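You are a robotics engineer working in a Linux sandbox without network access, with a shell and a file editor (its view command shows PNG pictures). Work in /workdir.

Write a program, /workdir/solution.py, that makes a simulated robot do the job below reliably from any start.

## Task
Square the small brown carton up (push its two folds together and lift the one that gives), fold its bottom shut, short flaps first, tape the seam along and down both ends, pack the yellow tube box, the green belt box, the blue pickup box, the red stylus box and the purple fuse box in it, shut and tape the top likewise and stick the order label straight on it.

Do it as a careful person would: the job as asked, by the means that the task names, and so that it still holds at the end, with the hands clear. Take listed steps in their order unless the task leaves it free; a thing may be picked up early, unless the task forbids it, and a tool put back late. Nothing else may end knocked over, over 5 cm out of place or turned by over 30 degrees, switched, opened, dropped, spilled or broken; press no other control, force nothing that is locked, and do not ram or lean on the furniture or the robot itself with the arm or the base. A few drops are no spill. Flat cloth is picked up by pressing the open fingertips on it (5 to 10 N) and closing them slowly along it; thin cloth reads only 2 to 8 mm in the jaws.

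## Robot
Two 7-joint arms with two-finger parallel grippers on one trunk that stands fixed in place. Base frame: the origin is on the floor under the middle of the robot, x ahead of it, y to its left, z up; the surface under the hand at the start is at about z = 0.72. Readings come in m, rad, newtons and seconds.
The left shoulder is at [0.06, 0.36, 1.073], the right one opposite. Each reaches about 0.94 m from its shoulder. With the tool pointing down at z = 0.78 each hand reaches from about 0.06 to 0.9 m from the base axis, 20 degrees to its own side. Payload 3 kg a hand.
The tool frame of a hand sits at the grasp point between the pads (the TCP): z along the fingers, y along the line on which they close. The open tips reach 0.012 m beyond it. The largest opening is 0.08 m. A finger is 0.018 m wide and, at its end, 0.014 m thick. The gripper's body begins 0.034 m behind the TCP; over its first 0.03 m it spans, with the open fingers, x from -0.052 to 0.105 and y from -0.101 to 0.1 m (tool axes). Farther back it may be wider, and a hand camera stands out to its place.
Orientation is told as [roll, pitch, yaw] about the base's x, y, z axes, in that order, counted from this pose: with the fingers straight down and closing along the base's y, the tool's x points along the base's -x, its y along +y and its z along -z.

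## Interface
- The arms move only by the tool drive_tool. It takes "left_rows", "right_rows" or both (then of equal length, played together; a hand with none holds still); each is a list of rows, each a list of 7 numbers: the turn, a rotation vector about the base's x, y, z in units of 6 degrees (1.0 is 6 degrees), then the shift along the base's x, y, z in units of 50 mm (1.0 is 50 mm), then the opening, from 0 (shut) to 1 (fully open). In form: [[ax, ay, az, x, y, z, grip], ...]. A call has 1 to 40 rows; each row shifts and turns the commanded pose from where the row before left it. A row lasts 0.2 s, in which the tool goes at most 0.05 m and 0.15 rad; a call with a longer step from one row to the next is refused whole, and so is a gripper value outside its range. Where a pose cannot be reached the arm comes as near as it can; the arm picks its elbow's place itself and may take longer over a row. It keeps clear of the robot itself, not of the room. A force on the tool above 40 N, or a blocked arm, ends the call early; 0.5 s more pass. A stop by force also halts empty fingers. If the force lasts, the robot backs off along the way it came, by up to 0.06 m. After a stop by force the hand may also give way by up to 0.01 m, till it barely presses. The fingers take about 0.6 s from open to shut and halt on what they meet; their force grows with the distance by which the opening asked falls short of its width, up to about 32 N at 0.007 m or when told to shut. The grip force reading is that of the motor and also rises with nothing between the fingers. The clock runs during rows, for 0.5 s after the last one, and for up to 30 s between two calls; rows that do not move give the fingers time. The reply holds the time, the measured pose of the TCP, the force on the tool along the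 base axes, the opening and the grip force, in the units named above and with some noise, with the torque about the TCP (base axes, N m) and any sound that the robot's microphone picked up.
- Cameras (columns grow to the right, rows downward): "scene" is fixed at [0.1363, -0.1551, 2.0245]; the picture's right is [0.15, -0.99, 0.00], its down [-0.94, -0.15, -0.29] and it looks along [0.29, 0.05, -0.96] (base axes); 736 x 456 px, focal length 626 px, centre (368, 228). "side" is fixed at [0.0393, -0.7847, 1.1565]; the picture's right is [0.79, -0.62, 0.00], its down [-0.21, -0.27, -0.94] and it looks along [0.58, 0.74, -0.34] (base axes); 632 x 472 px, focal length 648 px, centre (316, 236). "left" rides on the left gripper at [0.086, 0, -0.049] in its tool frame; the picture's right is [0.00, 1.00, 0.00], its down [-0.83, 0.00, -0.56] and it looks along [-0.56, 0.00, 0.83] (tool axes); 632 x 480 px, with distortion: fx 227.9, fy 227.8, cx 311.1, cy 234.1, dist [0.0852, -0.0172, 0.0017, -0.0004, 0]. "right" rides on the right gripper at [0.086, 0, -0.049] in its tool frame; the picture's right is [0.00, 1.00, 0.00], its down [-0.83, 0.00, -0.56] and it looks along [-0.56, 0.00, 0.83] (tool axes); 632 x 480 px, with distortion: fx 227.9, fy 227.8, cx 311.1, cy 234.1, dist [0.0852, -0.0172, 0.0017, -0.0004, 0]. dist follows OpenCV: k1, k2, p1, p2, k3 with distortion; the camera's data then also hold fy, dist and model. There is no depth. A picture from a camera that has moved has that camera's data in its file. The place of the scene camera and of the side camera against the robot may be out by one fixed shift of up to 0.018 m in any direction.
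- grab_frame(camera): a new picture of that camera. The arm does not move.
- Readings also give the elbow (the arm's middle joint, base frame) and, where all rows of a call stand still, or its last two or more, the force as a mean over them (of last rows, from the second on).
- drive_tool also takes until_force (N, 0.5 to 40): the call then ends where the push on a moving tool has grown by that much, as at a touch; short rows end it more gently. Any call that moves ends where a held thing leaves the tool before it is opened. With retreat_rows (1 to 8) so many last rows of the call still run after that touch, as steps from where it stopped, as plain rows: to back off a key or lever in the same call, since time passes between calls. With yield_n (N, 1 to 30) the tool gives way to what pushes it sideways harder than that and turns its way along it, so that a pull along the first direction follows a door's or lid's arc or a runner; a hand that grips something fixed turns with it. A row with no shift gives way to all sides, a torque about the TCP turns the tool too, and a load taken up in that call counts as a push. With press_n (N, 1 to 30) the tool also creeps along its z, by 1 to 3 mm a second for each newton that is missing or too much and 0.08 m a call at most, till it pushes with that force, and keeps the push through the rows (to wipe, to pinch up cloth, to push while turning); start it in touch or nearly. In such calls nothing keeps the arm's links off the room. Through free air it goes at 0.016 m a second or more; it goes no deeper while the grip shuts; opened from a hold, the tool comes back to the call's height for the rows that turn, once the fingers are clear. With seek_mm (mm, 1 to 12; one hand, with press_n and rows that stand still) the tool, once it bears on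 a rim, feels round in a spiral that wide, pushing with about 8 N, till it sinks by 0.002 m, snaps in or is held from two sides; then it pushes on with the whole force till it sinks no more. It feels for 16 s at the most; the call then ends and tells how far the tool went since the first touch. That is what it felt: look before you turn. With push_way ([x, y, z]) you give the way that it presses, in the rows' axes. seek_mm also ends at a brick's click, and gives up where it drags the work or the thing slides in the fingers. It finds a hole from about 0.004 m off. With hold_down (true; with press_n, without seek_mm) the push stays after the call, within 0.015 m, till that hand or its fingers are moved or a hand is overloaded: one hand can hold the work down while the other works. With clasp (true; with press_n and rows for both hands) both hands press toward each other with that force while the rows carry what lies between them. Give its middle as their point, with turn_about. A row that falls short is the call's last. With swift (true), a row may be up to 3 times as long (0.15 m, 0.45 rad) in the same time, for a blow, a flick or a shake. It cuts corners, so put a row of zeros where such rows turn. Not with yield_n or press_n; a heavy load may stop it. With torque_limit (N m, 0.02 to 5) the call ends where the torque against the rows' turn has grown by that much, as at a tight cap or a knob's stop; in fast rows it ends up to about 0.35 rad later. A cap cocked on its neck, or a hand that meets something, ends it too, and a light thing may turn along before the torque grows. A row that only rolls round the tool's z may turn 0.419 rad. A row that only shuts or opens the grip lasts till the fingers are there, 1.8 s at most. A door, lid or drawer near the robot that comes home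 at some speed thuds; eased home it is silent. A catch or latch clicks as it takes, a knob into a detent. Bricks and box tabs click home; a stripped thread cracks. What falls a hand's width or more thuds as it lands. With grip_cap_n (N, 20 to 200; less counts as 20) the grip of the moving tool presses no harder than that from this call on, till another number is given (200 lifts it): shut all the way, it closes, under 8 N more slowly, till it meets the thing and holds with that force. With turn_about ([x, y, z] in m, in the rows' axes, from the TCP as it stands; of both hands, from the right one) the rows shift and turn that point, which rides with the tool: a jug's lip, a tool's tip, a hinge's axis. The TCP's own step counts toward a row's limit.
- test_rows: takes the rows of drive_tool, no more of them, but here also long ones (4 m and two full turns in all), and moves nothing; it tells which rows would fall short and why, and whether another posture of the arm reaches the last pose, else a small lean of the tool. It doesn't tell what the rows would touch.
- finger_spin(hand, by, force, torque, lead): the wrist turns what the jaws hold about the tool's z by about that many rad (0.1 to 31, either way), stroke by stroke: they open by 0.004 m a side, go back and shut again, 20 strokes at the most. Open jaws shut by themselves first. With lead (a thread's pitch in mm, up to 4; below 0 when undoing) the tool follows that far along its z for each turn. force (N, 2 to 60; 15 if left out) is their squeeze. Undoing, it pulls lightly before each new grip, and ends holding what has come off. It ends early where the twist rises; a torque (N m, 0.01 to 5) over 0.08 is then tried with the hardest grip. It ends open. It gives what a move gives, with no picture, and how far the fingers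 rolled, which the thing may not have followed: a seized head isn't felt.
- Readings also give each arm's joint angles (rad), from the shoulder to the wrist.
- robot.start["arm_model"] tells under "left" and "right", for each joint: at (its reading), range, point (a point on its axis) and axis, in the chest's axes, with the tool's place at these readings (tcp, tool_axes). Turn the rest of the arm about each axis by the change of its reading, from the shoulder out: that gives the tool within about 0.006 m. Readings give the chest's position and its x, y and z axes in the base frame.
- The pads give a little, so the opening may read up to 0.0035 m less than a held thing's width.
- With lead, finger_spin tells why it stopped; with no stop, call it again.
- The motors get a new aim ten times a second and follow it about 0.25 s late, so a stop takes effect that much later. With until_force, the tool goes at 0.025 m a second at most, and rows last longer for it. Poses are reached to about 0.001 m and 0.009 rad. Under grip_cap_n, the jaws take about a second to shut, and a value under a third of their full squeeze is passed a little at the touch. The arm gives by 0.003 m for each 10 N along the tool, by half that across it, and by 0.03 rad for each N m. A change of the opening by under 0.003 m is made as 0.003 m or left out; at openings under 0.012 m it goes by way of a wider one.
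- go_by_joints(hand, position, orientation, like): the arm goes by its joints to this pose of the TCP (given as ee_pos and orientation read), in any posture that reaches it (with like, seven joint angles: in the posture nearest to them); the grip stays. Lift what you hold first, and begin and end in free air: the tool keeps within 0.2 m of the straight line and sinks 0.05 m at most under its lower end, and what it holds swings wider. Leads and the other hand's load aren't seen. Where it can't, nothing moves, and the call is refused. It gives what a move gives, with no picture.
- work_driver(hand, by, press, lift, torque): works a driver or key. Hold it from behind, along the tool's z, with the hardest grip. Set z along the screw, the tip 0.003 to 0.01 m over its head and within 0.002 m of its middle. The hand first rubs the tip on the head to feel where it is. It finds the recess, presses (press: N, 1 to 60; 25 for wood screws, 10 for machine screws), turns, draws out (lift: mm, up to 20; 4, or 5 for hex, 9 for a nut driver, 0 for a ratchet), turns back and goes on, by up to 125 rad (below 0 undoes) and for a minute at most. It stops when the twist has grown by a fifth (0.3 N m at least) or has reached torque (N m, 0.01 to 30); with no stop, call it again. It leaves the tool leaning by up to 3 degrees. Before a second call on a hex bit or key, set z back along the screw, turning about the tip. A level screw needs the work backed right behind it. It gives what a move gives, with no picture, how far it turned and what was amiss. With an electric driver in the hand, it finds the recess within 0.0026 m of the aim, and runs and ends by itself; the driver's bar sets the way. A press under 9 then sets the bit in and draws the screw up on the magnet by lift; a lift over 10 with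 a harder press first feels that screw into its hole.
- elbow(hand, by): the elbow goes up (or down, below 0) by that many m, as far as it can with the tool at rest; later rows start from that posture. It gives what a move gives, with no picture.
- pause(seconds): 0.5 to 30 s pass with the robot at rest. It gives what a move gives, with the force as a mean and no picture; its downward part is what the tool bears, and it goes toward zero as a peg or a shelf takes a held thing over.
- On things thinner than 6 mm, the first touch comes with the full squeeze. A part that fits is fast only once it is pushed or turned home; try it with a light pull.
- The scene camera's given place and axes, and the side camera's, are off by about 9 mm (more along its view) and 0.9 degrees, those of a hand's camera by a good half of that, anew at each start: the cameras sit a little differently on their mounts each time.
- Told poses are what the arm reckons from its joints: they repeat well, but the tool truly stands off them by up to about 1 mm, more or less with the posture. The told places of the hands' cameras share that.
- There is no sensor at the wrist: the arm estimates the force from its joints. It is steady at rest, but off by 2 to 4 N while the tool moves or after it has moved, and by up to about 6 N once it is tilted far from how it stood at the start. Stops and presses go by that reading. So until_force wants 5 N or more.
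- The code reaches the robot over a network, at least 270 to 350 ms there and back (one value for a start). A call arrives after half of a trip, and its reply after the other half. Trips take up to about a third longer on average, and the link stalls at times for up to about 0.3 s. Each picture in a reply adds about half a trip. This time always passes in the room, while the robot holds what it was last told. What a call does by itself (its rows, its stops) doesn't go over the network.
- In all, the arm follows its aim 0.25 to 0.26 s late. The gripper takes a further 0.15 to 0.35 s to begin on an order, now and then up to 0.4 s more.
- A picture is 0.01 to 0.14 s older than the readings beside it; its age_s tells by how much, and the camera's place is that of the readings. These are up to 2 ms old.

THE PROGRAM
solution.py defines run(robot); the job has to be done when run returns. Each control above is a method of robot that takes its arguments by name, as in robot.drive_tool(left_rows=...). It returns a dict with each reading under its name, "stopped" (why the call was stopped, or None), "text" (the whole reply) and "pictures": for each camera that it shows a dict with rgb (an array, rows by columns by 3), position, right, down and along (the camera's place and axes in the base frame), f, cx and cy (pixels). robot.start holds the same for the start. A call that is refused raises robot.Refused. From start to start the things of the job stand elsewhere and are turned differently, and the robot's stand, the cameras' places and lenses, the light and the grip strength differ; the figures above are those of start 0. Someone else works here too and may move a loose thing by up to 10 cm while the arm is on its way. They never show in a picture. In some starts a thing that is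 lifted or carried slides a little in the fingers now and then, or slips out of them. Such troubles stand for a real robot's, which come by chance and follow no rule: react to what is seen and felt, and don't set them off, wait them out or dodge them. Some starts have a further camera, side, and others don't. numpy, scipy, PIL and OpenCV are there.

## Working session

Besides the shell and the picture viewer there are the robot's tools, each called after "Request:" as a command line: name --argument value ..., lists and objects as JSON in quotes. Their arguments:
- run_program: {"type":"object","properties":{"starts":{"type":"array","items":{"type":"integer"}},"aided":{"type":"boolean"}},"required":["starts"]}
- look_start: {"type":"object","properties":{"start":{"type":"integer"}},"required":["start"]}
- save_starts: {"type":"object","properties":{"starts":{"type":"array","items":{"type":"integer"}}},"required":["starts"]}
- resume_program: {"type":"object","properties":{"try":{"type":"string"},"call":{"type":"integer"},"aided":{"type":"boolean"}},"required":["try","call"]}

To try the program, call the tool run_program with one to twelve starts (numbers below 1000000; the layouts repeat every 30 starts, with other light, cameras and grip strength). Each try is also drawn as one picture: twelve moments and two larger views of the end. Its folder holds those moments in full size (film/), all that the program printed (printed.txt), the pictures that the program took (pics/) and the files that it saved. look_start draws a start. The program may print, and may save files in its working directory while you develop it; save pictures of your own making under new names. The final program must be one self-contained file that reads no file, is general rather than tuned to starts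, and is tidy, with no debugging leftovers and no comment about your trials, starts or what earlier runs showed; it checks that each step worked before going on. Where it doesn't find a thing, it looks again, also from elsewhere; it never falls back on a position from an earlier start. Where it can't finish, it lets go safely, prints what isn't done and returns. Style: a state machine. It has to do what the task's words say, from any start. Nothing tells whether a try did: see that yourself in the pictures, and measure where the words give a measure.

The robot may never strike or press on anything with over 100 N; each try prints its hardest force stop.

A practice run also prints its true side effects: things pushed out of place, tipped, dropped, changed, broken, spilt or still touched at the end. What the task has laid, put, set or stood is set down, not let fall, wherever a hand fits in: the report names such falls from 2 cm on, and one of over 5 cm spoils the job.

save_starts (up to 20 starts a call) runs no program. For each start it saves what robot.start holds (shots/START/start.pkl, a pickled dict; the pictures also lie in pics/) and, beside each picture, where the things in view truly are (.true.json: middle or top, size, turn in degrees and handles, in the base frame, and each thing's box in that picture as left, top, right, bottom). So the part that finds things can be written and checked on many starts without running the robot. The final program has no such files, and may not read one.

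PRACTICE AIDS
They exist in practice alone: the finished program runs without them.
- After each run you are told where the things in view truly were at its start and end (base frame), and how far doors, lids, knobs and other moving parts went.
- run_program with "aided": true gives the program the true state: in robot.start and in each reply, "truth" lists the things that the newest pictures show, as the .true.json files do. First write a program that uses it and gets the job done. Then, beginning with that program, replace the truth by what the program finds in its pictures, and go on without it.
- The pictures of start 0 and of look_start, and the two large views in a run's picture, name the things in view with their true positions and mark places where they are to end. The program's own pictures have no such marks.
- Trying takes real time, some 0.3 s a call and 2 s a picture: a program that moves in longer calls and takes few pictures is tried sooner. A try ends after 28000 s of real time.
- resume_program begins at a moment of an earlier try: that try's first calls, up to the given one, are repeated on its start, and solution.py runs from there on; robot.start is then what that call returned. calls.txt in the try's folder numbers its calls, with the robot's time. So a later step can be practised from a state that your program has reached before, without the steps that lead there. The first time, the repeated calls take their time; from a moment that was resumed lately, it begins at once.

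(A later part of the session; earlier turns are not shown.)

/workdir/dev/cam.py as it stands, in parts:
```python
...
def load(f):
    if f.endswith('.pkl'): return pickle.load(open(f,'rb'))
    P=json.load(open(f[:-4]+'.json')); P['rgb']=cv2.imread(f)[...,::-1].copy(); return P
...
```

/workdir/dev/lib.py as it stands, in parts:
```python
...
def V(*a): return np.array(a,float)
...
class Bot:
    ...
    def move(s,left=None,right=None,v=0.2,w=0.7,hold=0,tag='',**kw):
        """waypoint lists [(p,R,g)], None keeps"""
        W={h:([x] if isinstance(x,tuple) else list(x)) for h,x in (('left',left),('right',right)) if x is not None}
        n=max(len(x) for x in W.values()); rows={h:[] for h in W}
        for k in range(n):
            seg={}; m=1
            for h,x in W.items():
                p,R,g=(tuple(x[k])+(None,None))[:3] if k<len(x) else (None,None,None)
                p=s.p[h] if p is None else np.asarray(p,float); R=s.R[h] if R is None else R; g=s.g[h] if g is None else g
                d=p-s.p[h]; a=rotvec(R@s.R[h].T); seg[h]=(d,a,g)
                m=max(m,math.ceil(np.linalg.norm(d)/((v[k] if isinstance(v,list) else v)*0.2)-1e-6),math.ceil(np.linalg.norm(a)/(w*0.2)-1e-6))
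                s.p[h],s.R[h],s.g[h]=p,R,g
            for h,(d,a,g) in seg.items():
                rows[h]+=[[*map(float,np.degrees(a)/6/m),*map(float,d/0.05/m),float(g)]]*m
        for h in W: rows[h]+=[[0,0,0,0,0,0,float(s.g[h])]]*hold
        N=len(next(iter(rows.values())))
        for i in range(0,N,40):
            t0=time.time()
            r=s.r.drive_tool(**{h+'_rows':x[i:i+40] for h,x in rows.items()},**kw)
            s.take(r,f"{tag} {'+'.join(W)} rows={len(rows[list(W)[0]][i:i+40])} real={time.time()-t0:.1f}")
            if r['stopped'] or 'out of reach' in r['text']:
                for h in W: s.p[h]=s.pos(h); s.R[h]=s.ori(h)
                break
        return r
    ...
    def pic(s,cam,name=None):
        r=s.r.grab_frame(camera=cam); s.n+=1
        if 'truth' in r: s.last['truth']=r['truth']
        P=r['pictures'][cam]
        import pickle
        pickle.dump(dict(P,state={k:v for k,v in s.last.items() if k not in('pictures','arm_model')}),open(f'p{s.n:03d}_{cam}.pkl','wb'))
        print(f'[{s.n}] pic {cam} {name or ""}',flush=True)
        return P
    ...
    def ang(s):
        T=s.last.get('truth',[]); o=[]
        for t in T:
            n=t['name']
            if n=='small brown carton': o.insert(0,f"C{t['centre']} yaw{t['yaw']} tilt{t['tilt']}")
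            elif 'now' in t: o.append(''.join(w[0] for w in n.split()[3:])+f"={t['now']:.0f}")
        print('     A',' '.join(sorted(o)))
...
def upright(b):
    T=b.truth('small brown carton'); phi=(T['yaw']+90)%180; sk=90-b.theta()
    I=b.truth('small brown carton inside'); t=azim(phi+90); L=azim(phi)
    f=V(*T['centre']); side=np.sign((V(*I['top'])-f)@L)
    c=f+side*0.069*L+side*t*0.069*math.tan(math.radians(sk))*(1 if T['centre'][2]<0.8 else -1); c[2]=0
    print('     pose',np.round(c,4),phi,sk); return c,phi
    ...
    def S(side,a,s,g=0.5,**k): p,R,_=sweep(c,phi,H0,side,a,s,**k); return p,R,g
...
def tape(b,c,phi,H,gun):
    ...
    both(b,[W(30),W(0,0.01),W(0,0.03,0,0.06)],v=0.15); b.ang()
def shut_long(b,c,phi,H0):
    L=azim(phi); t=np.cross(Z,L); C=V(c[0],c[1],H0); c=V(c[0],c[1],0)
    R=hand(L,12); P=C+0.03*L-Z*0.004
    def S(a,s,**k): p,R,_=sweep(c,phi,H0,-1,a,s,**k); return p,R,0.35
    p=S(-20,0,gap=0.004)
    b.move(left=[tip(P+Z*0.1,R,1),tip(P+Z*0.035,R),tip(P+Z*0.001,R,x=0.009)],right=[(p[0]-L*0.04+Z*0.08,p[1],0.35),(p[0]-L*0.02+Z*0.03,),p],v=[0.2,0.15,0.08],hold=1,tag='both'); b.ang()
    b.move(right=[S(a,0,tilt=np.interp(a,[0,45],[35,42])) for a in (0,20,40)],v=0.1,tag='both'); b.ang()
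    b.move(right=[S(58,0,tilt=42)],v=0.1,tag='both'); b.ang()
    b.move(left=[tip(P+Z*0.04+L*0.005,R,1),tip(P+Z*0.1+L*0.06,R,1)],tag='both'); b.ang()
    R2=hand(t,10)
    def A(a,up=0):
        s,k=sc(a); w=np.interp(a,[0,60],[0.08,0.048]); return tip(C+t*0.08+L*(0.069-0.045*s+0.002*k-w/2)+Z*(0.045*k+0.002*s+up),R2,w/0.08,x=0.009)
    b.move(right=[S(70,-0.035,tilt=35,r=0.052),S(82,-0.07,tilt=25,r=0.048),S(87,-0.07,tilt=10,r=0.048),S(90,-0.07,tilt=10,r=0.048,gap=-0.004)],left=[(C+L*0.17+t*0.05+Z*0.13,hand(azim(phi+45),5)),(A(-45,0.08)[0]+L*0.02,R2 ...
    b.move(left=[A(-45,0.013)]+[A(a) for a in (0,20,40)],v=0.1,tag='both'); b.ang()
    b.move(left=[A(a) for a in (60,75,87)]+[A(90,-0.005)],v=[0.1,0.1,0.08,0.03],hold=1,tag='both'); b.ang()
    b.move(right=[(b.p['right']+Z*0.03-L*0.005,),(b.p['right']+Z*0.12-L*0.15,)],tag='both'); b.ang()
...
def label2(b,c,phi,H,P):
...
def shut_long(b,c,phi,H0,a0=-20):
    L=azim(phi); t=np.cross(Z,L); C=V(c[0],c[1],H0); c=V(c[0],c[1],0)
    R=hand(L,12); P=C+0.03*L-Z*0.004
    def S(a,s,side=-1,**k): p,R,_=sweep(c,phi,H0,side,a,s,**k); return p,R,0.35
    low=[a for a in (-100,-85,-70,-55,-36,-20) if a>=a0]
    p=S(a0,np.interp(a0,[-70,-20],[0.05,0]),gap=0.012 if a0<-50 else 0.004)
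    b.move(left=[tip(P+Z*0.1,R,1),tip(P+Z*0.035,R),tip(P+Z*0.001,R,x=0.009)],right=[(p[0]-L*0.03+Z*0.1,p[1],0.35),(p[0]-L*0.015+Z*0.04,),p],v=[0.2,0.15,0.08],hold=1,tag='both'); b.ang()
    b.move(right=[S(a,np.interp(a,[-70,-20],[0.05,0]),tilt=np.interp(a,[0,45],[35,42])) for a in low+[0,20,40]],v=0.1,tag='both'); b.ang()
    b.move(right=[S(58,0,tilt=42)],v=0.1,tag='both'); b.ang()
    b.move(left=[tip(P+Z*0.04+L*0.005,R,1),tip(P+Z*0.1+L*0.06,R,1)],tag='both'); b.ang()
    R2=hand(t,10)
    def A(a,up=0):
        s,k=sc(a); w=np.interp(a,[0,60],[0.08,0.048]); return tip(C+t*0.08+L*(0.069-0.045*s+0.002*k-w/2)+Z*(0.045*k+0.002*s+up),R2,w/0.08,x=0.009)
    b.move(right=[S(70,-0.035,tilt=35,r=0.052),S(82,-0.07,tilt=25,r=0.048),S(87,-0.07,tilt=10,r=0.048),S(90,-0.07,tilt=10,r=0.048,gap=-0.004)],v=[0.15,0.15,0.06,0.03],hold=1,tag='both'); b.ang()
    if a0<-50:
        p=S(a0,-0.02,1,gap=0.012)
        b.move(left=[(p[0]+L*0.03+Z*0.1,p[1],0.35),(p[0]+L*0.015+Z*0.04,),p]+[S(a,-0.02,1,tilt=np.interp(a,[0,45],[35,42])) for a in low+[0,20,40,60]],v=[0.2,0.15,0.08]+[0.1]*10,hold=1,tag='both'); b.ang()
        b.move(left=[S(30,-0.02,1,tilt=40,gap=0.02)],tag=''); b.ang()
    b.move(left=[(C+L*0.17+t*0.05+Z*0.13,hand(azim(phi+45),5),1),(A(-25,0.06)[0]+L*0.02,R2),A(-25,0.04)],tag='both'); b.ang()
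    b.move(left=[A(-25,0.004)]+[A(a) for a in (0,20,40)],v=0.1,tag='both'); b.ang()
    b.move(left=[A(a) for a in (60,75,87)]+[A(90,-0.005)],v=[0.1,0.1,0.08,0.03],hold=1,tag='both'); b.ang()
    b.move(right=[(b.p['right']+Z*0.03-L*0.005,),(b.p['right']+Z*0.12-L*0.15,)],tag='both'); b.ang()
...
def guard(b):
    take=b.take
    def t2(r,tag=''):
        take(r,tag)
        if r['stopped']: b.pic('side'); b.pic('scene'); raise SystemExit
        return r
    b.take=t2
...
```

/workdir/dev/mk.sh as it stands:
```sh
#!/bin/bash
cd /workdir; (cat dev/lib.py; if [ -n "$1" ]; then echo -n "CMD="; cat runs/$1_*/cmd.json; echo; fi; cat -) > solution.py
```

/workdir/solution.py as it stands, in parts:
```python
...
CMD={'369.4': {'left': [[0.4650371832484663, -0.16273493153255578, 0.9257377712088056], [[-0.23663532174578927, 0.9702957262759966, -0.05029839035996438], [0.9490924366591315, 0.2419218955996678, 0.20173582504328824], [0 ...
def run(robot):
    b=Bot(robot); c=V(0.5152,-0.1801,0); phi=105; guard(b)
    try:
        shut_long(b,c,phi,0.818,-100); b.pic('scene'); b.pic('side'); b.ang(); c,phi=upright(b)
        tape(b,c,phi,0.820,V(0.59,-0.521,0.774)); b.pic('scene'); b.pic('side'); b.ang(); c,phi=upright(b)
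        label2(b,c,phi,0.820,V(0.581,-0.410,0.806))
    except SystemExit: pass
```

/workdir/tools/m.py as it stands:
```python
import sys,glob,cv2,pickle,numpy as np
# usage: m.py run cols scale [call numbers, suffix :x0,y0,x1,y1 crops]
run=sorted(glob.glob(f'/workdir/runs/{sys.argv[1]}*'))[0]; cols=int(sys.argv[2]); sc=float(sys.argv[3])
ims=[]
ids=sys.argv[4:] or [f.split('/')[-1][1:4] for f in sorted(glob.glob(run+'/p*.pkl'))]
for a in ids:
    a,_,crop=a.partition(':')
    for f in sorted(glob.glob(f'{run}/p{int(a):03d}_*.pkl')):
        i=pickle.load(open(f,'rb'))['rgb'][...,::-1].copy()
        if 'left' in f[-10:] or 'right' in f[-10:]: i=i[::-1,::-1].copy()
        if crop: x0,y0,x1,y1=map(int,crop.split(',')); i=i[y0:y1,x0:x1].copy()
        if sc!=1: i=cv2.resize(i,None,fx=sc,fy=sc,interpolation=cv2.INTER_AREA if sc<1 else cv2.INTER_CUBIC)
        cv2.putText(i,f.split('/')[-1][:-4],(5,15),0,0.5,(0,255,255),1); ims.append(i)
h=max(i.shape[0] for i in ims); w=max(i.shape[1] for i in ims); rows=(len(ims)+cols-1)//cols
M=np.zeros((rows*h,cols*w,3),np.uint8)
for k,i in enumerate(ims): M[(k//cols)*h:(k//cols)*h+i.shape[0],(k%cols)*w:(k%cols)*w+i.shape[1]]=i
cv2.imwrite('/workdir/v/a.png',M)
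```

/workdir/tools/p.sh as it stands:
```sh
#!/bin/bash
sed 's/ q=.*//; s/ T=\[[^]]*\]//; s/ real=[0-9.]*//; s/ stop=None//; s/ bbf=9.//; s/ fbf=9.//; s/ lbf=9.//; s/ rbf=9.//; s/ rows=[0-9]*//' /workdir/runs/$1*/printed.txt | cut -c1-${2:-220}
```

Request:
resume_program --try "041_start0" --call 149 --aided true

```text
start 0: the program ran to its end; ended at 419 s after 19 calls; force stops 1, the hardest at 40 N; side effects: sc gun is still touched; picture: runs/046_start0/film.png
truly, at the start (base frame, m): small brown carton middle [0.528, -0.084, 0.732], turned -90.0 degrees; yellow tube box middle [0.679, 0.102, 0.747], turned -90.0 degrees; small brown carton inside top [0.491, -0.084, 0.801], turned -90.0 degrees; green belt box middle [0.599, 0.103, 0.741], turned -90.0 degrees; blue pickup box middle [0.514, 0.148, 0.747], turned -90.0 degrees; red stylus box middle [0.513, 0.068, 0.743], turned -90.0 degrees; purple fuse box middle [0.434, 0.104, 0.741], turned -90.0 degrees; order label middle [0.614, -0.41, 0.805], turned -90.0 degrees; small brown carton back wall middle [0.527, -0.219, 0.74], turned to 178.0 degrees (shut 90.0, open 0.0); small brown carton back top flap middle [0.604, -0.22, 0.74], turned to 0.0 degrees (shut 90.0, open 0.0); small brown carton right wall middle [0.527, -0.252, 0.734], turned to 2.0 degrees (shut 90.0, open 0.0); small brown carton right top flap middle [0.6, -0.252, 0.734], turned to -0.0 degrees (shut 90.0, open 0.0); packing job board middle [0.552, -0.202, 0.725], turned -90.0 degrees; small brown carton back bottom flap middle [0.449, -0.219, 0.74], turned to 0.0 degrees (shut 90.0, open 0.0); small brown carton right bottom flap middle [0.453, -0.251, 0.734], turned to -0.0 degrees (shut 90.0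, open 0.0); label feeder middle [0.652, -0.41, 0.767], turned -90.0 degrees
truly, at the end (base frame, m): small brown carton middle [0.597, -0.205, 0.775], turned -152.0 degrees; yellow tube box middle [0.59, -0.105, 0.754], turned 28.0 degrees; small brown carton inside top [0.565, -0.143, 0.738], turned -152.0 degrees; green belt box middle [0.605, -0.143, 0.748], turned 29.0 degrees; blue pickup box middle [0.517, -0.152, 0.754], turned -149.0 degrees; red stylus box middle [0.581, -0.164, 0.769], turned 31.0 degrees; purple fuse box middle [0.539, -0.189, 0.748], turned -152.0 degrees; order label middle [0.614, -0.41, 0.805], turned -90.0 degrees; red tape gun middle [0.757, -0.096, 0.881], turned -156.0 degrees; small brown carton back top flap middle [0.53, -0.088, 0.852], turned to 6.3 degrees (shut 90.0, open 0.0); small brown carton right top flap middle [0.502, -0.175, 0.817], turned to 84.9 degrees (shut 90.0, open 0.0); small brown carton left top flap middle [0.623, -0.114, 0.815], turned to 87.9 degrees (shut 90.0, open 0.0); small brown carton left wall middle [0.653, -0.097, 0.775], turned to 87.5 degrees (shut 90.0, open 0.0); carton leaflet middle [0.874, -0.201, 0.853], turned -87.0 degrees; small brown carton back wall middle [0.528, -0.084, 0.775], turned to 92.5 degrees (shut 90.0, open 0.0); small brown carton right wall middle [0.472, -0.192, 0.775], turned to 87.5 degrees (shut 90.0, open 0.0)
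truly, parts that move: small brown carton back wall turns from 90 (shut) to 0 (open) degrees: 178 at the start, 92.5 to 178 on the way, 92.5 at the end; small brown carton back top flap turns from 90 (shut) to 0 (open) degrees: 0 at the start, -77.5 to 62.1 on the way, 6.3 at the end; small brown carton right wall turns from 90 (shut) to 0 (open) degrees: 2 at the start, 2 to 87.5 on the way, 87.5 at the end; small brown carton right top flap turns from 90 (shut) to 0 (open) degrees: -0 at the start, -0 to 92.9 on the way, 84.9 at the end; small brown carton back bottom flap turns from 90 (shut) to 0 (open) degrees: 0 at the start, 0 to 90.1 on the way, 90.1 at the end; small brown carton right bottom flap turns from 90 (shut) to 0 (open) degrees: -0 at the start, -0 to 89.8 on the way, 89.7 at the end; small brown carton left top flap turns from 90 (shut) to 0 (open) degrees: 62.5 at the start, 62.5 to 92.8 on the way, 87.9 at the end; small brown carton front top flap turns from 90 (shut) to 0 (open) degrees: -77.2 at the start, -77.2 to 90.3 on the way, 32.8 at the end
.36, -0.09, 0.15] w=0.0279 gf=0.1
     A C[0.591, -0.227, 0.775] yaw-161.0 tilt90 btf=8 bw=92 fbf=90 ftf=90 lbf=90 ltf=90 lw=88 rtf=90
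[10] both left rows=12 real=9.1 t=398.3 stop=None ['left hand out of reach, approached as far as the arm can: row 1 (row 1: the arm would meet the other arm; short by 0.018 m and 0.035 rad)']
     l p=[0.4236, -0.0953, 0.936] e=[-20.9 103.8 107.6] er=[  0.3   1.9 -16.4] F=[-0.3, 0.8, -0.1] T=[-0.25, -0.03, 0.22] w=0.0475 gf=0.2
     r p=[0.5892, -0.1738, 0.8333] e=[2.7 1.9 3.9] er=[-0.1 -0.   0.2] F=[-0.6, 1.1, 10.5] T=[-0.34, -0.08, 0.17] w=0.0279 gf=0.1
     A C[0.591, -0.227, 0.775] yaw-161.0 tilt90 btf=8 bw=92 fbf=90 ftf=90 lbf=90 ltf=90 lw=88 rtf=90
[11] both right rows=6 real=8.4 t=400.3 stop=None 
     l p=[0.4238, -0.0953, 0.9358] e=[ 0.2  0.  -0.2] er=[0. 0. 0.] F=[0.7, 1.3, 0.1] T=[-0.25, 0.04, 0.11] w=0.0475 gf=0.1
     r p=[0.6261, -0.3189, 0.949] e=[ 0.8  1.7 -0.4] er=[0.1 0.3 0.2] F=[-1.1, 1.1, 0.6] T=[-0.2, -0.23, 0.05] w=0.0279 gf=0.0
     A C[0.591, -0.227, 0.775] yaw-161.0 tilt90 btf=7 bw=92 ftf=33 ltf=88 rbf=90 rtf=85 rw=88
[12] pic scene 
[13] pic side 
     A C[0.591, -0.227, 0.775] yaw-161.0 tilt90 btf=7 bw=92 ftf=33 ltf=88 rbf=90 rtf=85 rw=88
     pose [ 0.5657 -0.1627  0.    ] 109.0 2.5
[14]  right rows=20 real=10.9 t=406.2 stop=None 
     r p=[0.5913, -0.5193, 0.7739] e=[ 1.3  1.7 -0.1] er=[0.4 0.  0. ] F=[1.5, 0.8, -0.3] T=[-0.13, 0.04, 0.2] w=0.04 gf=0.0
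[15] right right rows=5 real=11.5 t=408.4 stop=None 
     r p=[0.5913, -0.5196, 0.7741] e=[1.3 1.4 0.1] er=[0.2 0.  0.2] F=[0.9, -0.24, -0.26] T=[-0.24, -0.13, 0.17] w=0.0218 gf=32.0
[16] right right rows=30 real=35.8 t=415.2 stop=None 
     r p=[0.7613, -0.1094, 1.0294] e=[ 1.6  2.4 -0.9] er=[-0.   0.1  0. ] F=[-0.3, 3.9, -5.4] T=[0.09, -0.01, 0.09] w=0.0218 gf=32.0
[17] both [-1.25e-01 -6.60e-02  1.00e+02] right rows=6 real=51.5 t=417.4 stop=stopped in row 6 (right hand): the force on the tool passed its limit at 40 N (the readings are from after the stop); the commanded pose is now the measured one ['stopped in row 6 (right hand): the force on the tool passed its limit at 40 N (the readings are from after the stop); the commanded pose is now the measured one']
     l p=[0.4241, -0.0956, 0.9358] e=[ 0.5 -0.3 -0.2] er=[0. 0. 0.] F=[0.7, -0.3, 0.1] T=[-0.07, 0.11, 0.12] w=0.0475 gf=0.0
     r p=[0.7525, -0.1127, 0.9229] e=[ 2.2  2.3 -1.4] er=[-0.6 -0.5 -0.5] F=[-0.4, 3.1, -4.2] T=[0.07, -0.02, 0.13] w=0.0218 gf=32.1
[18] pic side 
[19] pic scene
```

```bash
cd /workdir; tools/p.sh 046 230 | head -40 | sed 's/ w=.*//; s/ er=\[[^]]*\]//'; python3 tools/m.py 046 2 1.0 18 19
```

```text
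[1] both left+right t=374.9 
     l p=[0.507, -0.1584, 0.8281] e=[-2.1 -1.2 -0.5] F=[-1.1, 2.8, 2.4]
     r p=[0.5086, -0.3411, 0.7985] e=[ 1.6  1.7 -0.6] F=[0.4, 0.0, -0.9]
     A C[0.536, -0.246, 0.775] yaw-165.0 tilt90 btf=-78 bw=92 ftf=-77 ltf=92 rtf=92 rw=88
[2] both right t=378.2 
     l p=[0.5073, -0.1586, 0.8283] e=[-1.8 -1.4 -0.3] F=[-1.3, 0.3, 3.1]
     r p=[0.5293, -0.2263, 0.8657] e=[1.4 1.3 0.4] F=[2.3, 0.1, -0.9]
     A C[0.537, -0.246, 0.776] yaw-165.0 tilt91 btf=-78 bw=92 ftf=41 ltf=92 rtf=92 rw=88
[3] both right t=379.4 
     l p=[0.5074, -0.1588, 0.8283] e=[-1.7 -1.6 -0.3] F=[0.0, -0.3, 2.6]
     r p=[0.5233, -0.2029, 0.8639] e=[ 1.9  0.3 -0.4] F=[1.6, -1.5, 1.1]
     A C[0.537, -0.245, 0.779] yaw-165.0 tilt92 btf=-78 bw=92 ftf=59 ltf=93 rtf=93 rw=88
[4] both left t=381.1 
     l p=[0.4893, -0.092, 0.9243] e=[-2.  -1.2 -1.4] F=[-0.2, 0.3, 0.4]
     r p=[0.523, -0.2022, 0.8647] e=[1.6 1.  0.4] F=[-0.4, -1.0, 0.8]
     A C[0.536, -0.24, 0.775] yaw-165.0 tilt90 btf=-78 bw=92 ftf=55 ltf=89 lw=88 rtf=85 rw=88
[5] both right t=385.8 
     l p=[0.4893, -0.0922, 0.9244] e=[-2.  -1.4 -1.3] F=[-0.1, 0.4, -0.2]
     r p=[0.5887, -0.1739, 0.8333] e=[2.2 1.8 3.9] F=[-1.5, 0.9, 11.1]
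     A C[0.591, -0.228, 0.775] yaw-161.0 tilt90 btf=-78 bw=92 ftf=90 ltf=90 lw=88 rtf=90
[6] both left t=391.1 
     l p=[0.5264, -0.1539, 0.8622] e=[-2.2 -1.  -0.5] F=[0.9, 4.3, 0.5]
     r p=[0.589, -0.1739, 0.8333] e=[2.5 1.8 3.9] F=[-1.8, 0.5, 11.0]
     A C[0.591, -0.228, 0.775] yaw-161.0 tilt90 btf=62 bw=92 ftf=90 ltf=90 lw=88 rtf=90
[7]  left t=392.4 
     l p=[0.5131, -0.1042, 0.8795] e=[-2.1 -1.4 -1.4] F=[0.8, -0.3, -0.7]
     A C[0.591, -0.228, 0.775] yaw-161.0 tilt90 btf=15 bw=92 ftf=90 ltf=90 lw=88 rtf=90
[8] both left t=395.7 ['left hand out of reach, approached as far as the arm can: row 12 (row 12: the arm would meet the other arm; short by 0.004 m and 0.035 rad)']
     l p=[0.424, -0.0944, 0.9369] e=[-7.6 56.5 25.6] F=[0.9, 0.3, 0.7]
     r p=[0.5891, -0.1738, 0.8333] e=[2.6 1.9 3.9] F=[-0.5, 1.5, 10.3]
     A C[0.591, -0.227, 0.775] yaw-161.0 tilt90 btf=8 bw=92 ftf=90 ltf=90 lw=88 rtf=90
[9] both left t=396.7 ['left hand out of reach, approached as far as the arm can: row 1 (row 1: the arm would meet the other arm; short by 0.016 m and 0.052 rad)']
     l p=[0.4238, -0.0954, 0.9357] e=[-17.5  91.8  68.6] F=[0.3, 0.4, -0.5]
     r p=[0.5892, -0.1738, 0.8333] e=[2.7 1.9 3.9] F=[-0.8, 0.8, 10.6]
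     A C[0.591, -0.227, 0.775] yaw-161.0 tilt90 btf=8 bw=92 ftf=90 ltf=90 lw=88 rtf=90
[10] both left t=398.3 ['left hand out of reach, approached as far as the arm can: row 1 (row 1: the arm would meet the other arm; short by 0.018 m and 0.035 rad)']
     l p=[0.4236, -0.0953, 0.936] e=[-20.9 103.8 107.6] F=[-0.3, 0.8, -0.1]
     r p=[0.5892, -0.1738, 0.8333] e=[2.7 1.9 3.9] F=[-0.6, 1.1, 10.5]
     A C[0.591, -0.227, 0.775] yaw-161.0 tilt90 btf=8 bw=92 ftf=90 ltf=90 lw=88 rtf=90
[11] both right t=400.3 
```

View /workdir/v/a.png

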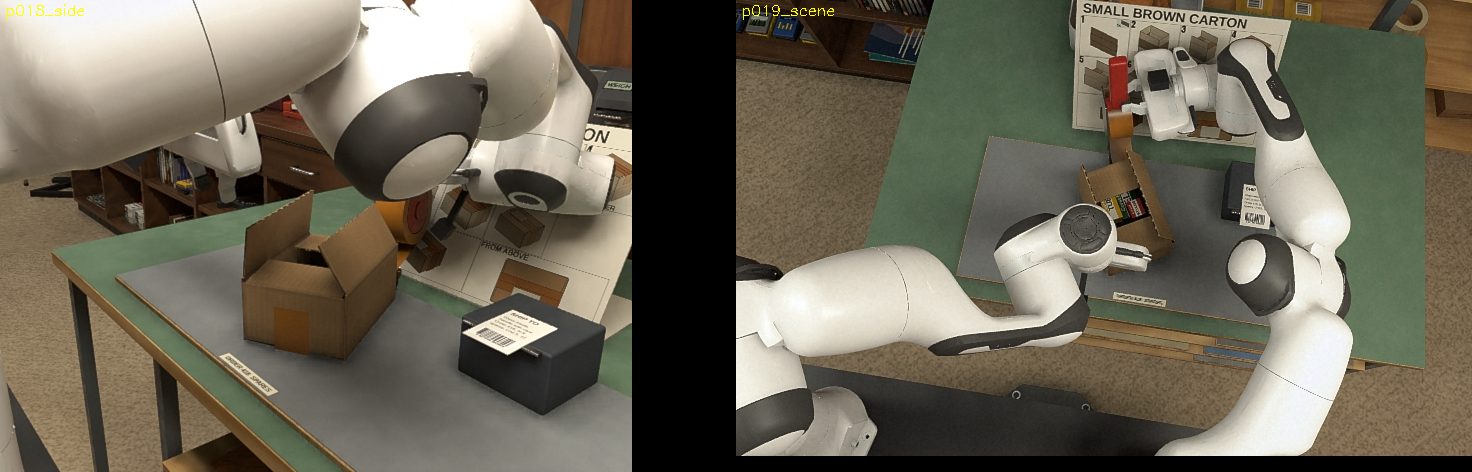

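```bash
cd /workdir; python3 - <<'E'
s=open('dev/lib.py').read()
i=s.rindex('def shut_long'); a,b=s[:i],s[i:]
b=b.replace("np.interp(a,[-70,-20],[0.05,0]),tilt","np.interp(a,[-70,-20,30],[0.05,0,-0.048]),tilt").replace("S(58,0,tilt=42)","S(58,-0.048,tilt=42)")
b=b.replace("[S(70,-0.035,tilt=35,r=0.052),S(82,-0.07,tilt=25,r=0.048),S(87,-0.07,tilt=10,r=0.048),S(90,-0.07,tilt=10,r=0.048,gap=-0.004)],v=[0.15,0.15,0.06,0.03]","[S(a,-0.048,tilt=42,r=0.052) for a in (72,86)]+[S(90,-0.048,tilt=42,r=0.052,gap=-0.004)],v=[0.1,0.1,0.03]")
b=b.replace("C+t*0.08+L*(0.069","C+t*0.078+L*(0.069").replace("S(a0,-0.02,1","S(a0,-0.03,1").replace("S(a,-0.02,1","S(a,-0.03,1").replace("S(30,-0.02,1","S(30,-0.03,1")
b=b.replace("if r['stopped']:","if r['stopped'] or 'out of reach' in r['text']:")
open('dev/lib.py','w').write(a+b)
import json
d=json.load(open('/workdir/runs/041_start0/cmd.json'))
open('/workdir/solution.py','w').write(open('/workdir/dev/lib.py').read()+'CMD='+repr({'369.4':d['369.4']})+'''
def run(robot):
    b=Bot(robot); c=V(0.5152,-0.1801,0); phi=105; guard(b)
    try:
        shut_long(b,c,phi,0.818,-100); b.pic('scene'); b.pic('side'); b.ang(); c,phi=upright(b)
        tape(b,c,phi,0.820,V(0.59,-0.521,0.774)); b.pic('scene'); b.pic('side'); b.ang(); c,phi=upright(b)
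        label2(b,c,phi,0.820,V(0.581,-0.410,0.806))
    except SystemExit: pass
''')
E
```

```text
(no output)
```

Request:
resume_program --try "041_start0" --call 149 --aided true

```text
start 0: the program ran to its end; ended at 510 s after 53 calls; force stops 0; side effects: none; picture: runs/047_start0/film.png
truly, at the start (base frame, m): small brown carton middle [0.528, -0.084, 0.732], turned -90.0 degrees; yellow tube box middle [0.679, 0.102, 0.747], turned -90.0 degrees; small brown carton inside top [0.491, -0.084, 0.801], turned -90.0 degrees; green belt box middle [0.599, 0.103, 0.741], turned -90.0 degrees; blue pickup box middle [0.514, 0.148, 0.747], turned -90.0 degrees; red stylus box middle [0.513, 0.068, 0.743], turned -90.0 degrees; purple fuse box middle [0.434, 0.104, 0.741], turned -90.0 degrees; order label middle [0.614, -0.41, 0.805], turned -90.0 degrees; small brown carton back wall middle [0.527, -0.219, 0.74], turned to 178.0 degrees (shut 90.0, open 0.0); small brown carton back top flap middle [0.604, -0.22, 0.74], turned to 0.0 degrees (shut 90.0, open 0.0); small brown carton right wall middle [0.527, -0.252, 0.734], turned to 2.0 degrees (shut 90.0, open 0.0); small brown carton right top flap middle [0.6, -0.252, 0.734], turned to -0.0 degrees (shut 90.0, open 0.0); packing job board middle [0.552, -0.202, 0.725], turned -90.0 degrees; small brown carton back bottom flap middle [0.449, -0.219, 0.74], turned to 0.0 degrees (shut 90.0, open 0.0); small brown carton right bottom flap middle [0.453, -0.251, 0.734], turned to -0.0 degrees (shut 90.0, open 0.0); label feeder middle [0.652, -0.41, 0.767], turned -90.0 degrees
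truly, at the end (base frame, m): small brown carton middle [0.539, -0.242, 0.775], turned -164.0 degrees; order label middle [0.507, -0.143, 0.82], turned -74.0 degrees; small brown carton back top flap middle [0.504, -0.144, 0.818], turned to 90.3 degrees (shut 90.0, open 0.0); small brown carton back wall middle [0.495, -0.111, 0.775], turned to 92.5 degrees (shut 90.0, open 0.0); small brown carton right top flap middle [0.452, -0.194, 0.814], turned to 90.0 degrees (shut 90.0, open 0.0); small brown carton left top flap middle [0.582, -0.159, 0.814], turned to 90.0 degrees (shut 90.0, open 0.0); small brown carton front top flap middle [0.529, -0.209, 0.818], turned to 90.3 degrees (shut 90.0, open 0.0); small brown carton back bottom flap middle [0.504, -0.144, 0.732], turned to 90.0 degrees (shut 90.0, open 0.0); small brown carton right wall middle [0.419, -0.205, 0.775], turned to 87.5 degrees (shut 90.0, open 0.0); small brown carton left wall middle [0.614, -0.147, 0.775], turned to 87.5 degrees (shut 90.0, open 0.0); label feeder middle [0.652, -0.411, 0.767], turned -90.0 degrees; packing job board middle [0.552, -0.202, 0.725], turned -90.0 degrees; red tape gun middle [0.553, -0.537, 0.759], turned 180.0 degrees; carton leaflet middle [0.833, -0.2, 0.853], turned -90.0 degrees; folded orange t-shirt middle [0.493, -0.199, 0.531], turned 1.0 degrees
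truly, parts that move: small brown carton back wall turns from 90 (shut) to 0 (open) degrees: 178 at the start, 92.5 to 178 on the way, 92.5 at the end; small brown carton back top flap turns from 90 (shut) to 0 (open) degrees: 0 at the start, -77.5 to 90.3 on the way, 90.3 at the end; small brown carton right wall turns from 90 (shut) to 0 (open) degrees: 2 at the start, 2 to 87.5 on the way, 87.5 at the end; small brown carton right top flap turns from 90 (shut) to 0 (open) degrees: -0 at the start, -0 to 92.6 on the way, 90 at the end; small brown carton back bottom flap turns from 90 (shut) to 0 (open) degrees: 0 at the start, 0 to 90.1 on the way, 90 at the end; small brown carton right bottom flap turns from 90 (shut) to 0 (open) degrees: -0 at the start, -0 to 89.8 on the way, 89.7 at the end; small brown carton left top flap turns from 90 (shut) to 0 (open) degrees: 62.5 at the start, 62.5 to 92.5 on the way, 90 at the end; small brown carton front top flap turns from 90 (shut) to 0 (open) degrees: -77.2 at the start, -77.2 to 90.4 on the way, 90.3 at the end
-0.1  0.3 -0.1] F=[0.7, 2.54, 1.4] T=[-0.22, 0.03, -0.14] w=0.0104 gf=0.0
     T {'name': 'order label', 'centre': [0.509, -0.143, 0.83], 'size': [0.06, 0.09, 0.0], 'yaw': -74.0, 'tilt': 7, 'foot_top_z': [0.819, 0.841]}
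[45] both right rows=3 real=9.2 t=495.1 stop=None 
     l p=[0.5336, -0.1366, 0.8351] e=[ 0.8 -2.   5.1] er=[-0.2 -0.1  0.1] F=[-1.79, 5.26, 15.36] T=[-0.08, 0.09, 0.13] w=0.0 gf=25.2
     r p=[0.4611, -0.1528, 0.8496] e=[0.  2.  1.8] er=[-0.1  0.3 -0.1] F=[0.64, 3.19, -0.36] T=[-0.21, -0.1, -0.09] w=0.0104 gf=0.1
     T {'name': 'order label', 'centre': [0.507, -0.143, 0.823], 'size': [0.06, 0.09, 0.0], 'yaw': -74.0, 'tilt': 7, 'foot_top_z': [0.819, 0.827]}
[46] both right rows=5 real=9.6 t=496.9 stop=None 
     l p=[0.5336, -0.1367, 0.8351] e=[ 0.8 -2.1  5.1] er=[-0.2 -0.1  0.1] F=[-1.5, 4.88, 15.28] T=[-0.1, 0.09, 0.14] w=0.0 gf=24.3
     r p=[0.4489, -0.1567, 0.849] e=[0.3 1.7 1.2] er=[-0.1  0.3 -0.1] F=[0.04, 3.57, -0.19] T=[-0.35, -0.06, -0.15] w=0.0104 gf=0.1
     T {'name': 'order label', 'centre': [0.507, -0.143, 0.823], 'size': [0.06, 0.09, 0.0], 'yaw': -74.0, 'tilt': 7, 'foot_top_z': [0.819, 0.827]}
[47] pic right 
[48] right right rows=8 real=17.4 t=500.3 stop=None 
     r p=[0.4892, -0.3531, 0.9975] e=[-0.1  1.7  1.7] er=[-0.   0.4  0.1] F=[0.2, 3.8, 0.0] T=[-0.43, 0.04, -0.31] w=0.0104 gf=0.1
     T {'name': 'order label', 'centre': [0.507, -0.144, 0.823], 'size': [0.06, 0.09, 0.0], 'yaw': -74.0, 'tilt': 7, 'foot_top_z': [0.819, 0.827]}
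[49] left left rows=15 real=16.7 t=504.2 stop=None 
     l p=[0.5052, -0.1444, 0.8323] e=[-1.  -2.5  4.3] er=[ 0.  -0.1  0. ] F=[-3.8, 5.8, 14.5] T=[0.22, 0.24, 0.25] w=0.0 gf=24.9
     T {'name': 'order label', 'centre': [0.507, -0.144, 0.82], 'size': [0.06, 0.09, 0.0], 'yaw': -74.0, 'tilt': 0, 'foot_top_z': [0.819, 0.821]}
[50] left left rows=9 real=10.5 t=506.8 stop=None 
     l p=[0.4763, -0.1529, 0.8324] e=[-1.  -2.7  4.4] er=[-0.1 -0.   0. ] F=[-3.5, 5.7, 13.1] T=[-0.03, 0.14, 0.28] w=0.0 gf=25.4
     T {'name': 'order label', 'centre': [0.507, -0.144, 0.82], 'size': [0.06, 0.09, 0.0], 'yaw': -74.0, 'tilt': 0, 'foot_top_z': [0.819, 0.821]}
[51] left left rows=5 real=7.2 t=508.7 stop=None 
     l p=[0.4645, -0.0008, 0.9303] e=[-0.3 -3.1 -1.7] er=[-0.4 -0.2  0. ] F=[0.5, -0.6, 0.6] T=[0.04, 0.02, -0.1] w=0.0 gf=25.1
[52] pic left 
[53] pic scene 
     T {'name': 'order label', 'centre': [0.507, -0.143, 0.82], 'size': [0.06, 0.09, 0.0], 'yaw': -74.0, 'tilt': 0, 'foot_top_z': [0.819, 0.821]}
```

```bash
cd /workdir; tools/p.sh 047 150 | sed "s/'name': 'order label', //; s/'size': \[[^]]*\], //; s/ gf=.*//; s/ er=\[[^]]*\]//" | grep -v "^\[.*pic" | sed -n '7,100p' | awk '/^\[/{h=$1" "$NF} /^     [lr] p/{sub(/p=\[[^]]*\]/,""); printf "%s%s", (h?"\n"h:""), $0; h=""} /^     [AT]/{printf " |%s", substr($0,7,75)}' | tr -s ' ' | cut -c1-230; ls runs/047_start0/*.pkl | xargs -n1 basename | tr '\n' ' '
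```

```text
 r e=[ 1.3 2.2 -0.1] F=[-1.6, 1.5, 0.4] w=0.0281 | C[0.538, -0.245, 0.775] yaw-164.0 tilt90 btf=-78 bw=92 ftf=41 ltf=91 rtf=9
[3] t=380.0 l e=[-1.7 -1.3 -0.5] F=[-0.1, 2.5, 1.9] w=0.08 r e=[ 2.1 -0.7 0.1] F=[1.1, -0.7, -0.3] w=0.0279 | C[0.538, -0.244, 0.777] yaw-164.0 tilt91 btf=-78 bw=92 ftf=58 ltf=92 lw=88
[4] t=381.6 l e=[-2.6 -1.6 -1. ] F=[-0.6, -1.0, -0.1] w=0.08 r e=[1.1 1.5 0.6] F=[0.9, 1.1, 2.0] w=0.0279 | C[0.538, -0.24, 0.775] yaw-164.0 tilt90 btf=-78 ftf=55 ltf=89 lw=88 rtf=85
[5] t=383.5 l e=[-1.9 -1.2 -0.7] F=[0.2, 0.6, -0.5] w=0.08 r e=[1.3 3. 4. ] F=[-0.7, 4.0, 10.4] w=0.0279 | C[0.538, -0.24, 0.775] yaw-164.0 tilt90 btf=-78 ftf=90 ltf=90 lw=88 rtf=90
[6] t=388.8 l e=[-2. -1.4 -0.4] F=[1.5, 2.5, 2.0] w=0.0283 r e=[1.8 2.6 4. ] F=[0.4, 3.3, 10.7] w=0.0279 | C[0.538, -0.24, 0.775] yaw-164.0 tilt90 btf=64 bw=92 ftf=90 ltf=90 lw=88 r
[7] t=390.8 l e=[-1.3 -1.9 -1.4] F=[0.1, 0.8, 0.6] w=0.0282 | C[0.538, -0.24, 0.775] yaw-164.0 tilt90 btf=18 bw=92 ftf=90 ltf=90 lw=88
[8] t=395.4 l e=[-0.7 -1.3 -1.3] F=[1.0, 0.4, 0.9] w=0.0796 r e=[1.5 2.5 4.1] F=[2.3, 4.1, 10.2] w=0.0279 | C[0.538, -0.24, 0.775] yaw-164.0 tilt90 btf=9 ftf=90 ltf=90 lw=88 rtf=90
[9] t=397.7 l e=[-1. -0.5 -0.5] F=[1.6, 3.2, 0.7] w=0.0588 r e=[1.5 2.3 4.1] F=[2.0, 3.6, 10.3] w=0.0279 | C[0.538, -0.241, 0.775] yaw-164.0 tilt90 btf=43 ftf=90 ltf=90 lw=88 rtf=90
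[10] t=399.8 l e=[-0.7 -1.3 4.7] F=[-0.7, 5.6, 11.0] w=0.0481 r e=[1.5 2.1 4.1] F=[2.4, 3.1, 10.0] w=0.0279 | C[0.538, -0.241, 0.775] yaw-164.0 tilt90 btf=90 ftf=90 ltf=90 lw=88 rtf=90
[11] t=401.8 l e=[-0.7 -1.6 4.7] F=[-0.8, 5.7, 11.5] w=0.0481 r e=[ 0.5 2. -0.1] F=[0.4, 3.2, -1.1] w=0.0279 | C[0.538, -0.241, 0.775] yaw-164.0 tilt90 btf=90 bw=92 ftf=90 rtf=90 rw=88 | C[0.538, -0.241, 0.775] yaw-164.0 tilt90 bt
[14] t=407.7 r e=[ 0.8 2.1 -0.3] F=[-1.1, 1.5, 0.3] w=0.04
[15] t=409.9 r e=[0.6 2. 0.1] F=[-0.5, 0.9, 0.47] w=0.0218
[16] t=416.8 r e=[ 0.4 1.7 -0.1] F=[-0.3, 5.7, -4.7] w=0.0218
[17] t=418.8 l e=[-0.7 -2.5 4.7] F=[0.1, 2.4, 10.5] w=0.0481 r e=[1.1 2. 0.4] F=[-0.1, 4.6, -5.8] w=0.0218
[18] rip'] l e=[-0.7 -2.7 4.9] F=[0.03, 1.95, 10.58] w=0.0481 r e=[1.2 2.1 0.8] F=[3.4, 5.38, -5.36] w=0.0218 | C[0.538, -0.242, 0.775] yaw-164.0 tilt90 btf=90 bw=92 ftf=90 rtf=90 rw=88
[20] rip'] l e=[-0.9 -2.9 4.8] F=[0.2, 1.2, 10.0] w=0.048 r e=[0.5 2.3 3.4] F=[2.1, 6.1, 5.8] w=0.0218 | C[0.538, -0.242, 0.775] yaw-164.0 tilt90 btf=90 bw=92 ftf=90 rtf=90 rw=88
[21] t=431.2 l e=[-1.8 -1.8 0.3] F=[0.9, 0.6, -0.2] w=0.08 | C[0.538, -0.242, 0.775] yaw-164.0 tilt90 btf=90 bw=92 ftf=90 ltf=90 rtf=90
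[22] rip'] l e=[-1.7 -2. -0.2] F=[0.9, -0.1, 0.3] w=0.08 r e=[0.7 2. 3.1] F=[-0.2, 5.7, 2.8] w=0.0218
[23] t=436.1 l e=[-0.5 -2.5 5.6] F=[0.6, 0.3, 12.1] w=0.08
[24] rip'] l e=[-0.6 -2.7 5.6] F=[0.1, 0.6, 11.4] w=0.08 r e=[0.6 2. 0.6] F=[-0.5, 4.9, -6.3] w=0.0218
[25] rip'] l e=[-0.7 -2.7 5.6] F=[0.69, 0.86, 11.14] w=0.08 r e=[-0.8 1.3 0.8] F=[-7.0, 2.31, -4.9] w=0.0224
[26] t=448.7 l e=[-0.9 -2.6 5.6] F=[1.1, -0.4, 11.7] w=0.08 r e=[-3.1 1.2 2.7] F=[-11.5, -0.3, 2.1] w=0.0224
[27] snap'] l e=[-0.5 -2.6 5.6] F=[1.4, 0.3, 12.5] w=0.08 r e=[0.6 0.9 0.4] F=[-1.1, 3.5, -5.7] w=0.0218 | C[0.538, -0.242, 0.775] yaw-164.0 tilt90 btf=90 bw=92 ftf=90 ltf=90 rtf=90
[29] t=455.6 l e=[-1. -1.8 -0.7] F=[0.1, 0.2, -0.7] w=0.08 r e=[1. 0.1 0.9] F=[0.0, 4.7, -5.4] w=0.0218
[30] t=462.1 r e=[0.6 0.3 0.5] F=[0.7, 1.9, -4.4] w=0.0218
[31] t=464.8 r e=[ 0.7 1.4 -0.5] F=[1.42, 0.07, -1.57] w=0.0399
[32] t=467.4 r e=[ 0.9 0.3 -0.3] F=[1.4, 2.5, 1.5] w=0.0399 | C[0.538, -0.242, 0.775] yaw-164.0 tilt90 btf=90 bw=92 ftf=90 ltf=90 rtf=90
[35] t=476.2 r e=[0.5 1.5 1.1] F=[-0.4, 3.0, -0.3] w=0.0319
[36] t=478.9 r e=[0.1 2.1 1.5] F=[1.47, 2.89, 2.61] w=0.0004 | {'centre': [0.614, -0.41, 0.814], 'yaw': -90.0, 'tilt': 0, 'foot_top_z': [
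p012_scene.pkl p013_side.pkl p019_scene.pkl p028_side.pkl p033_scene.pkl p034_side.pkl p040_left.pkl p042_side.pkl p047_right.pkl p052_left.pkl p053_scene.pkl 
```

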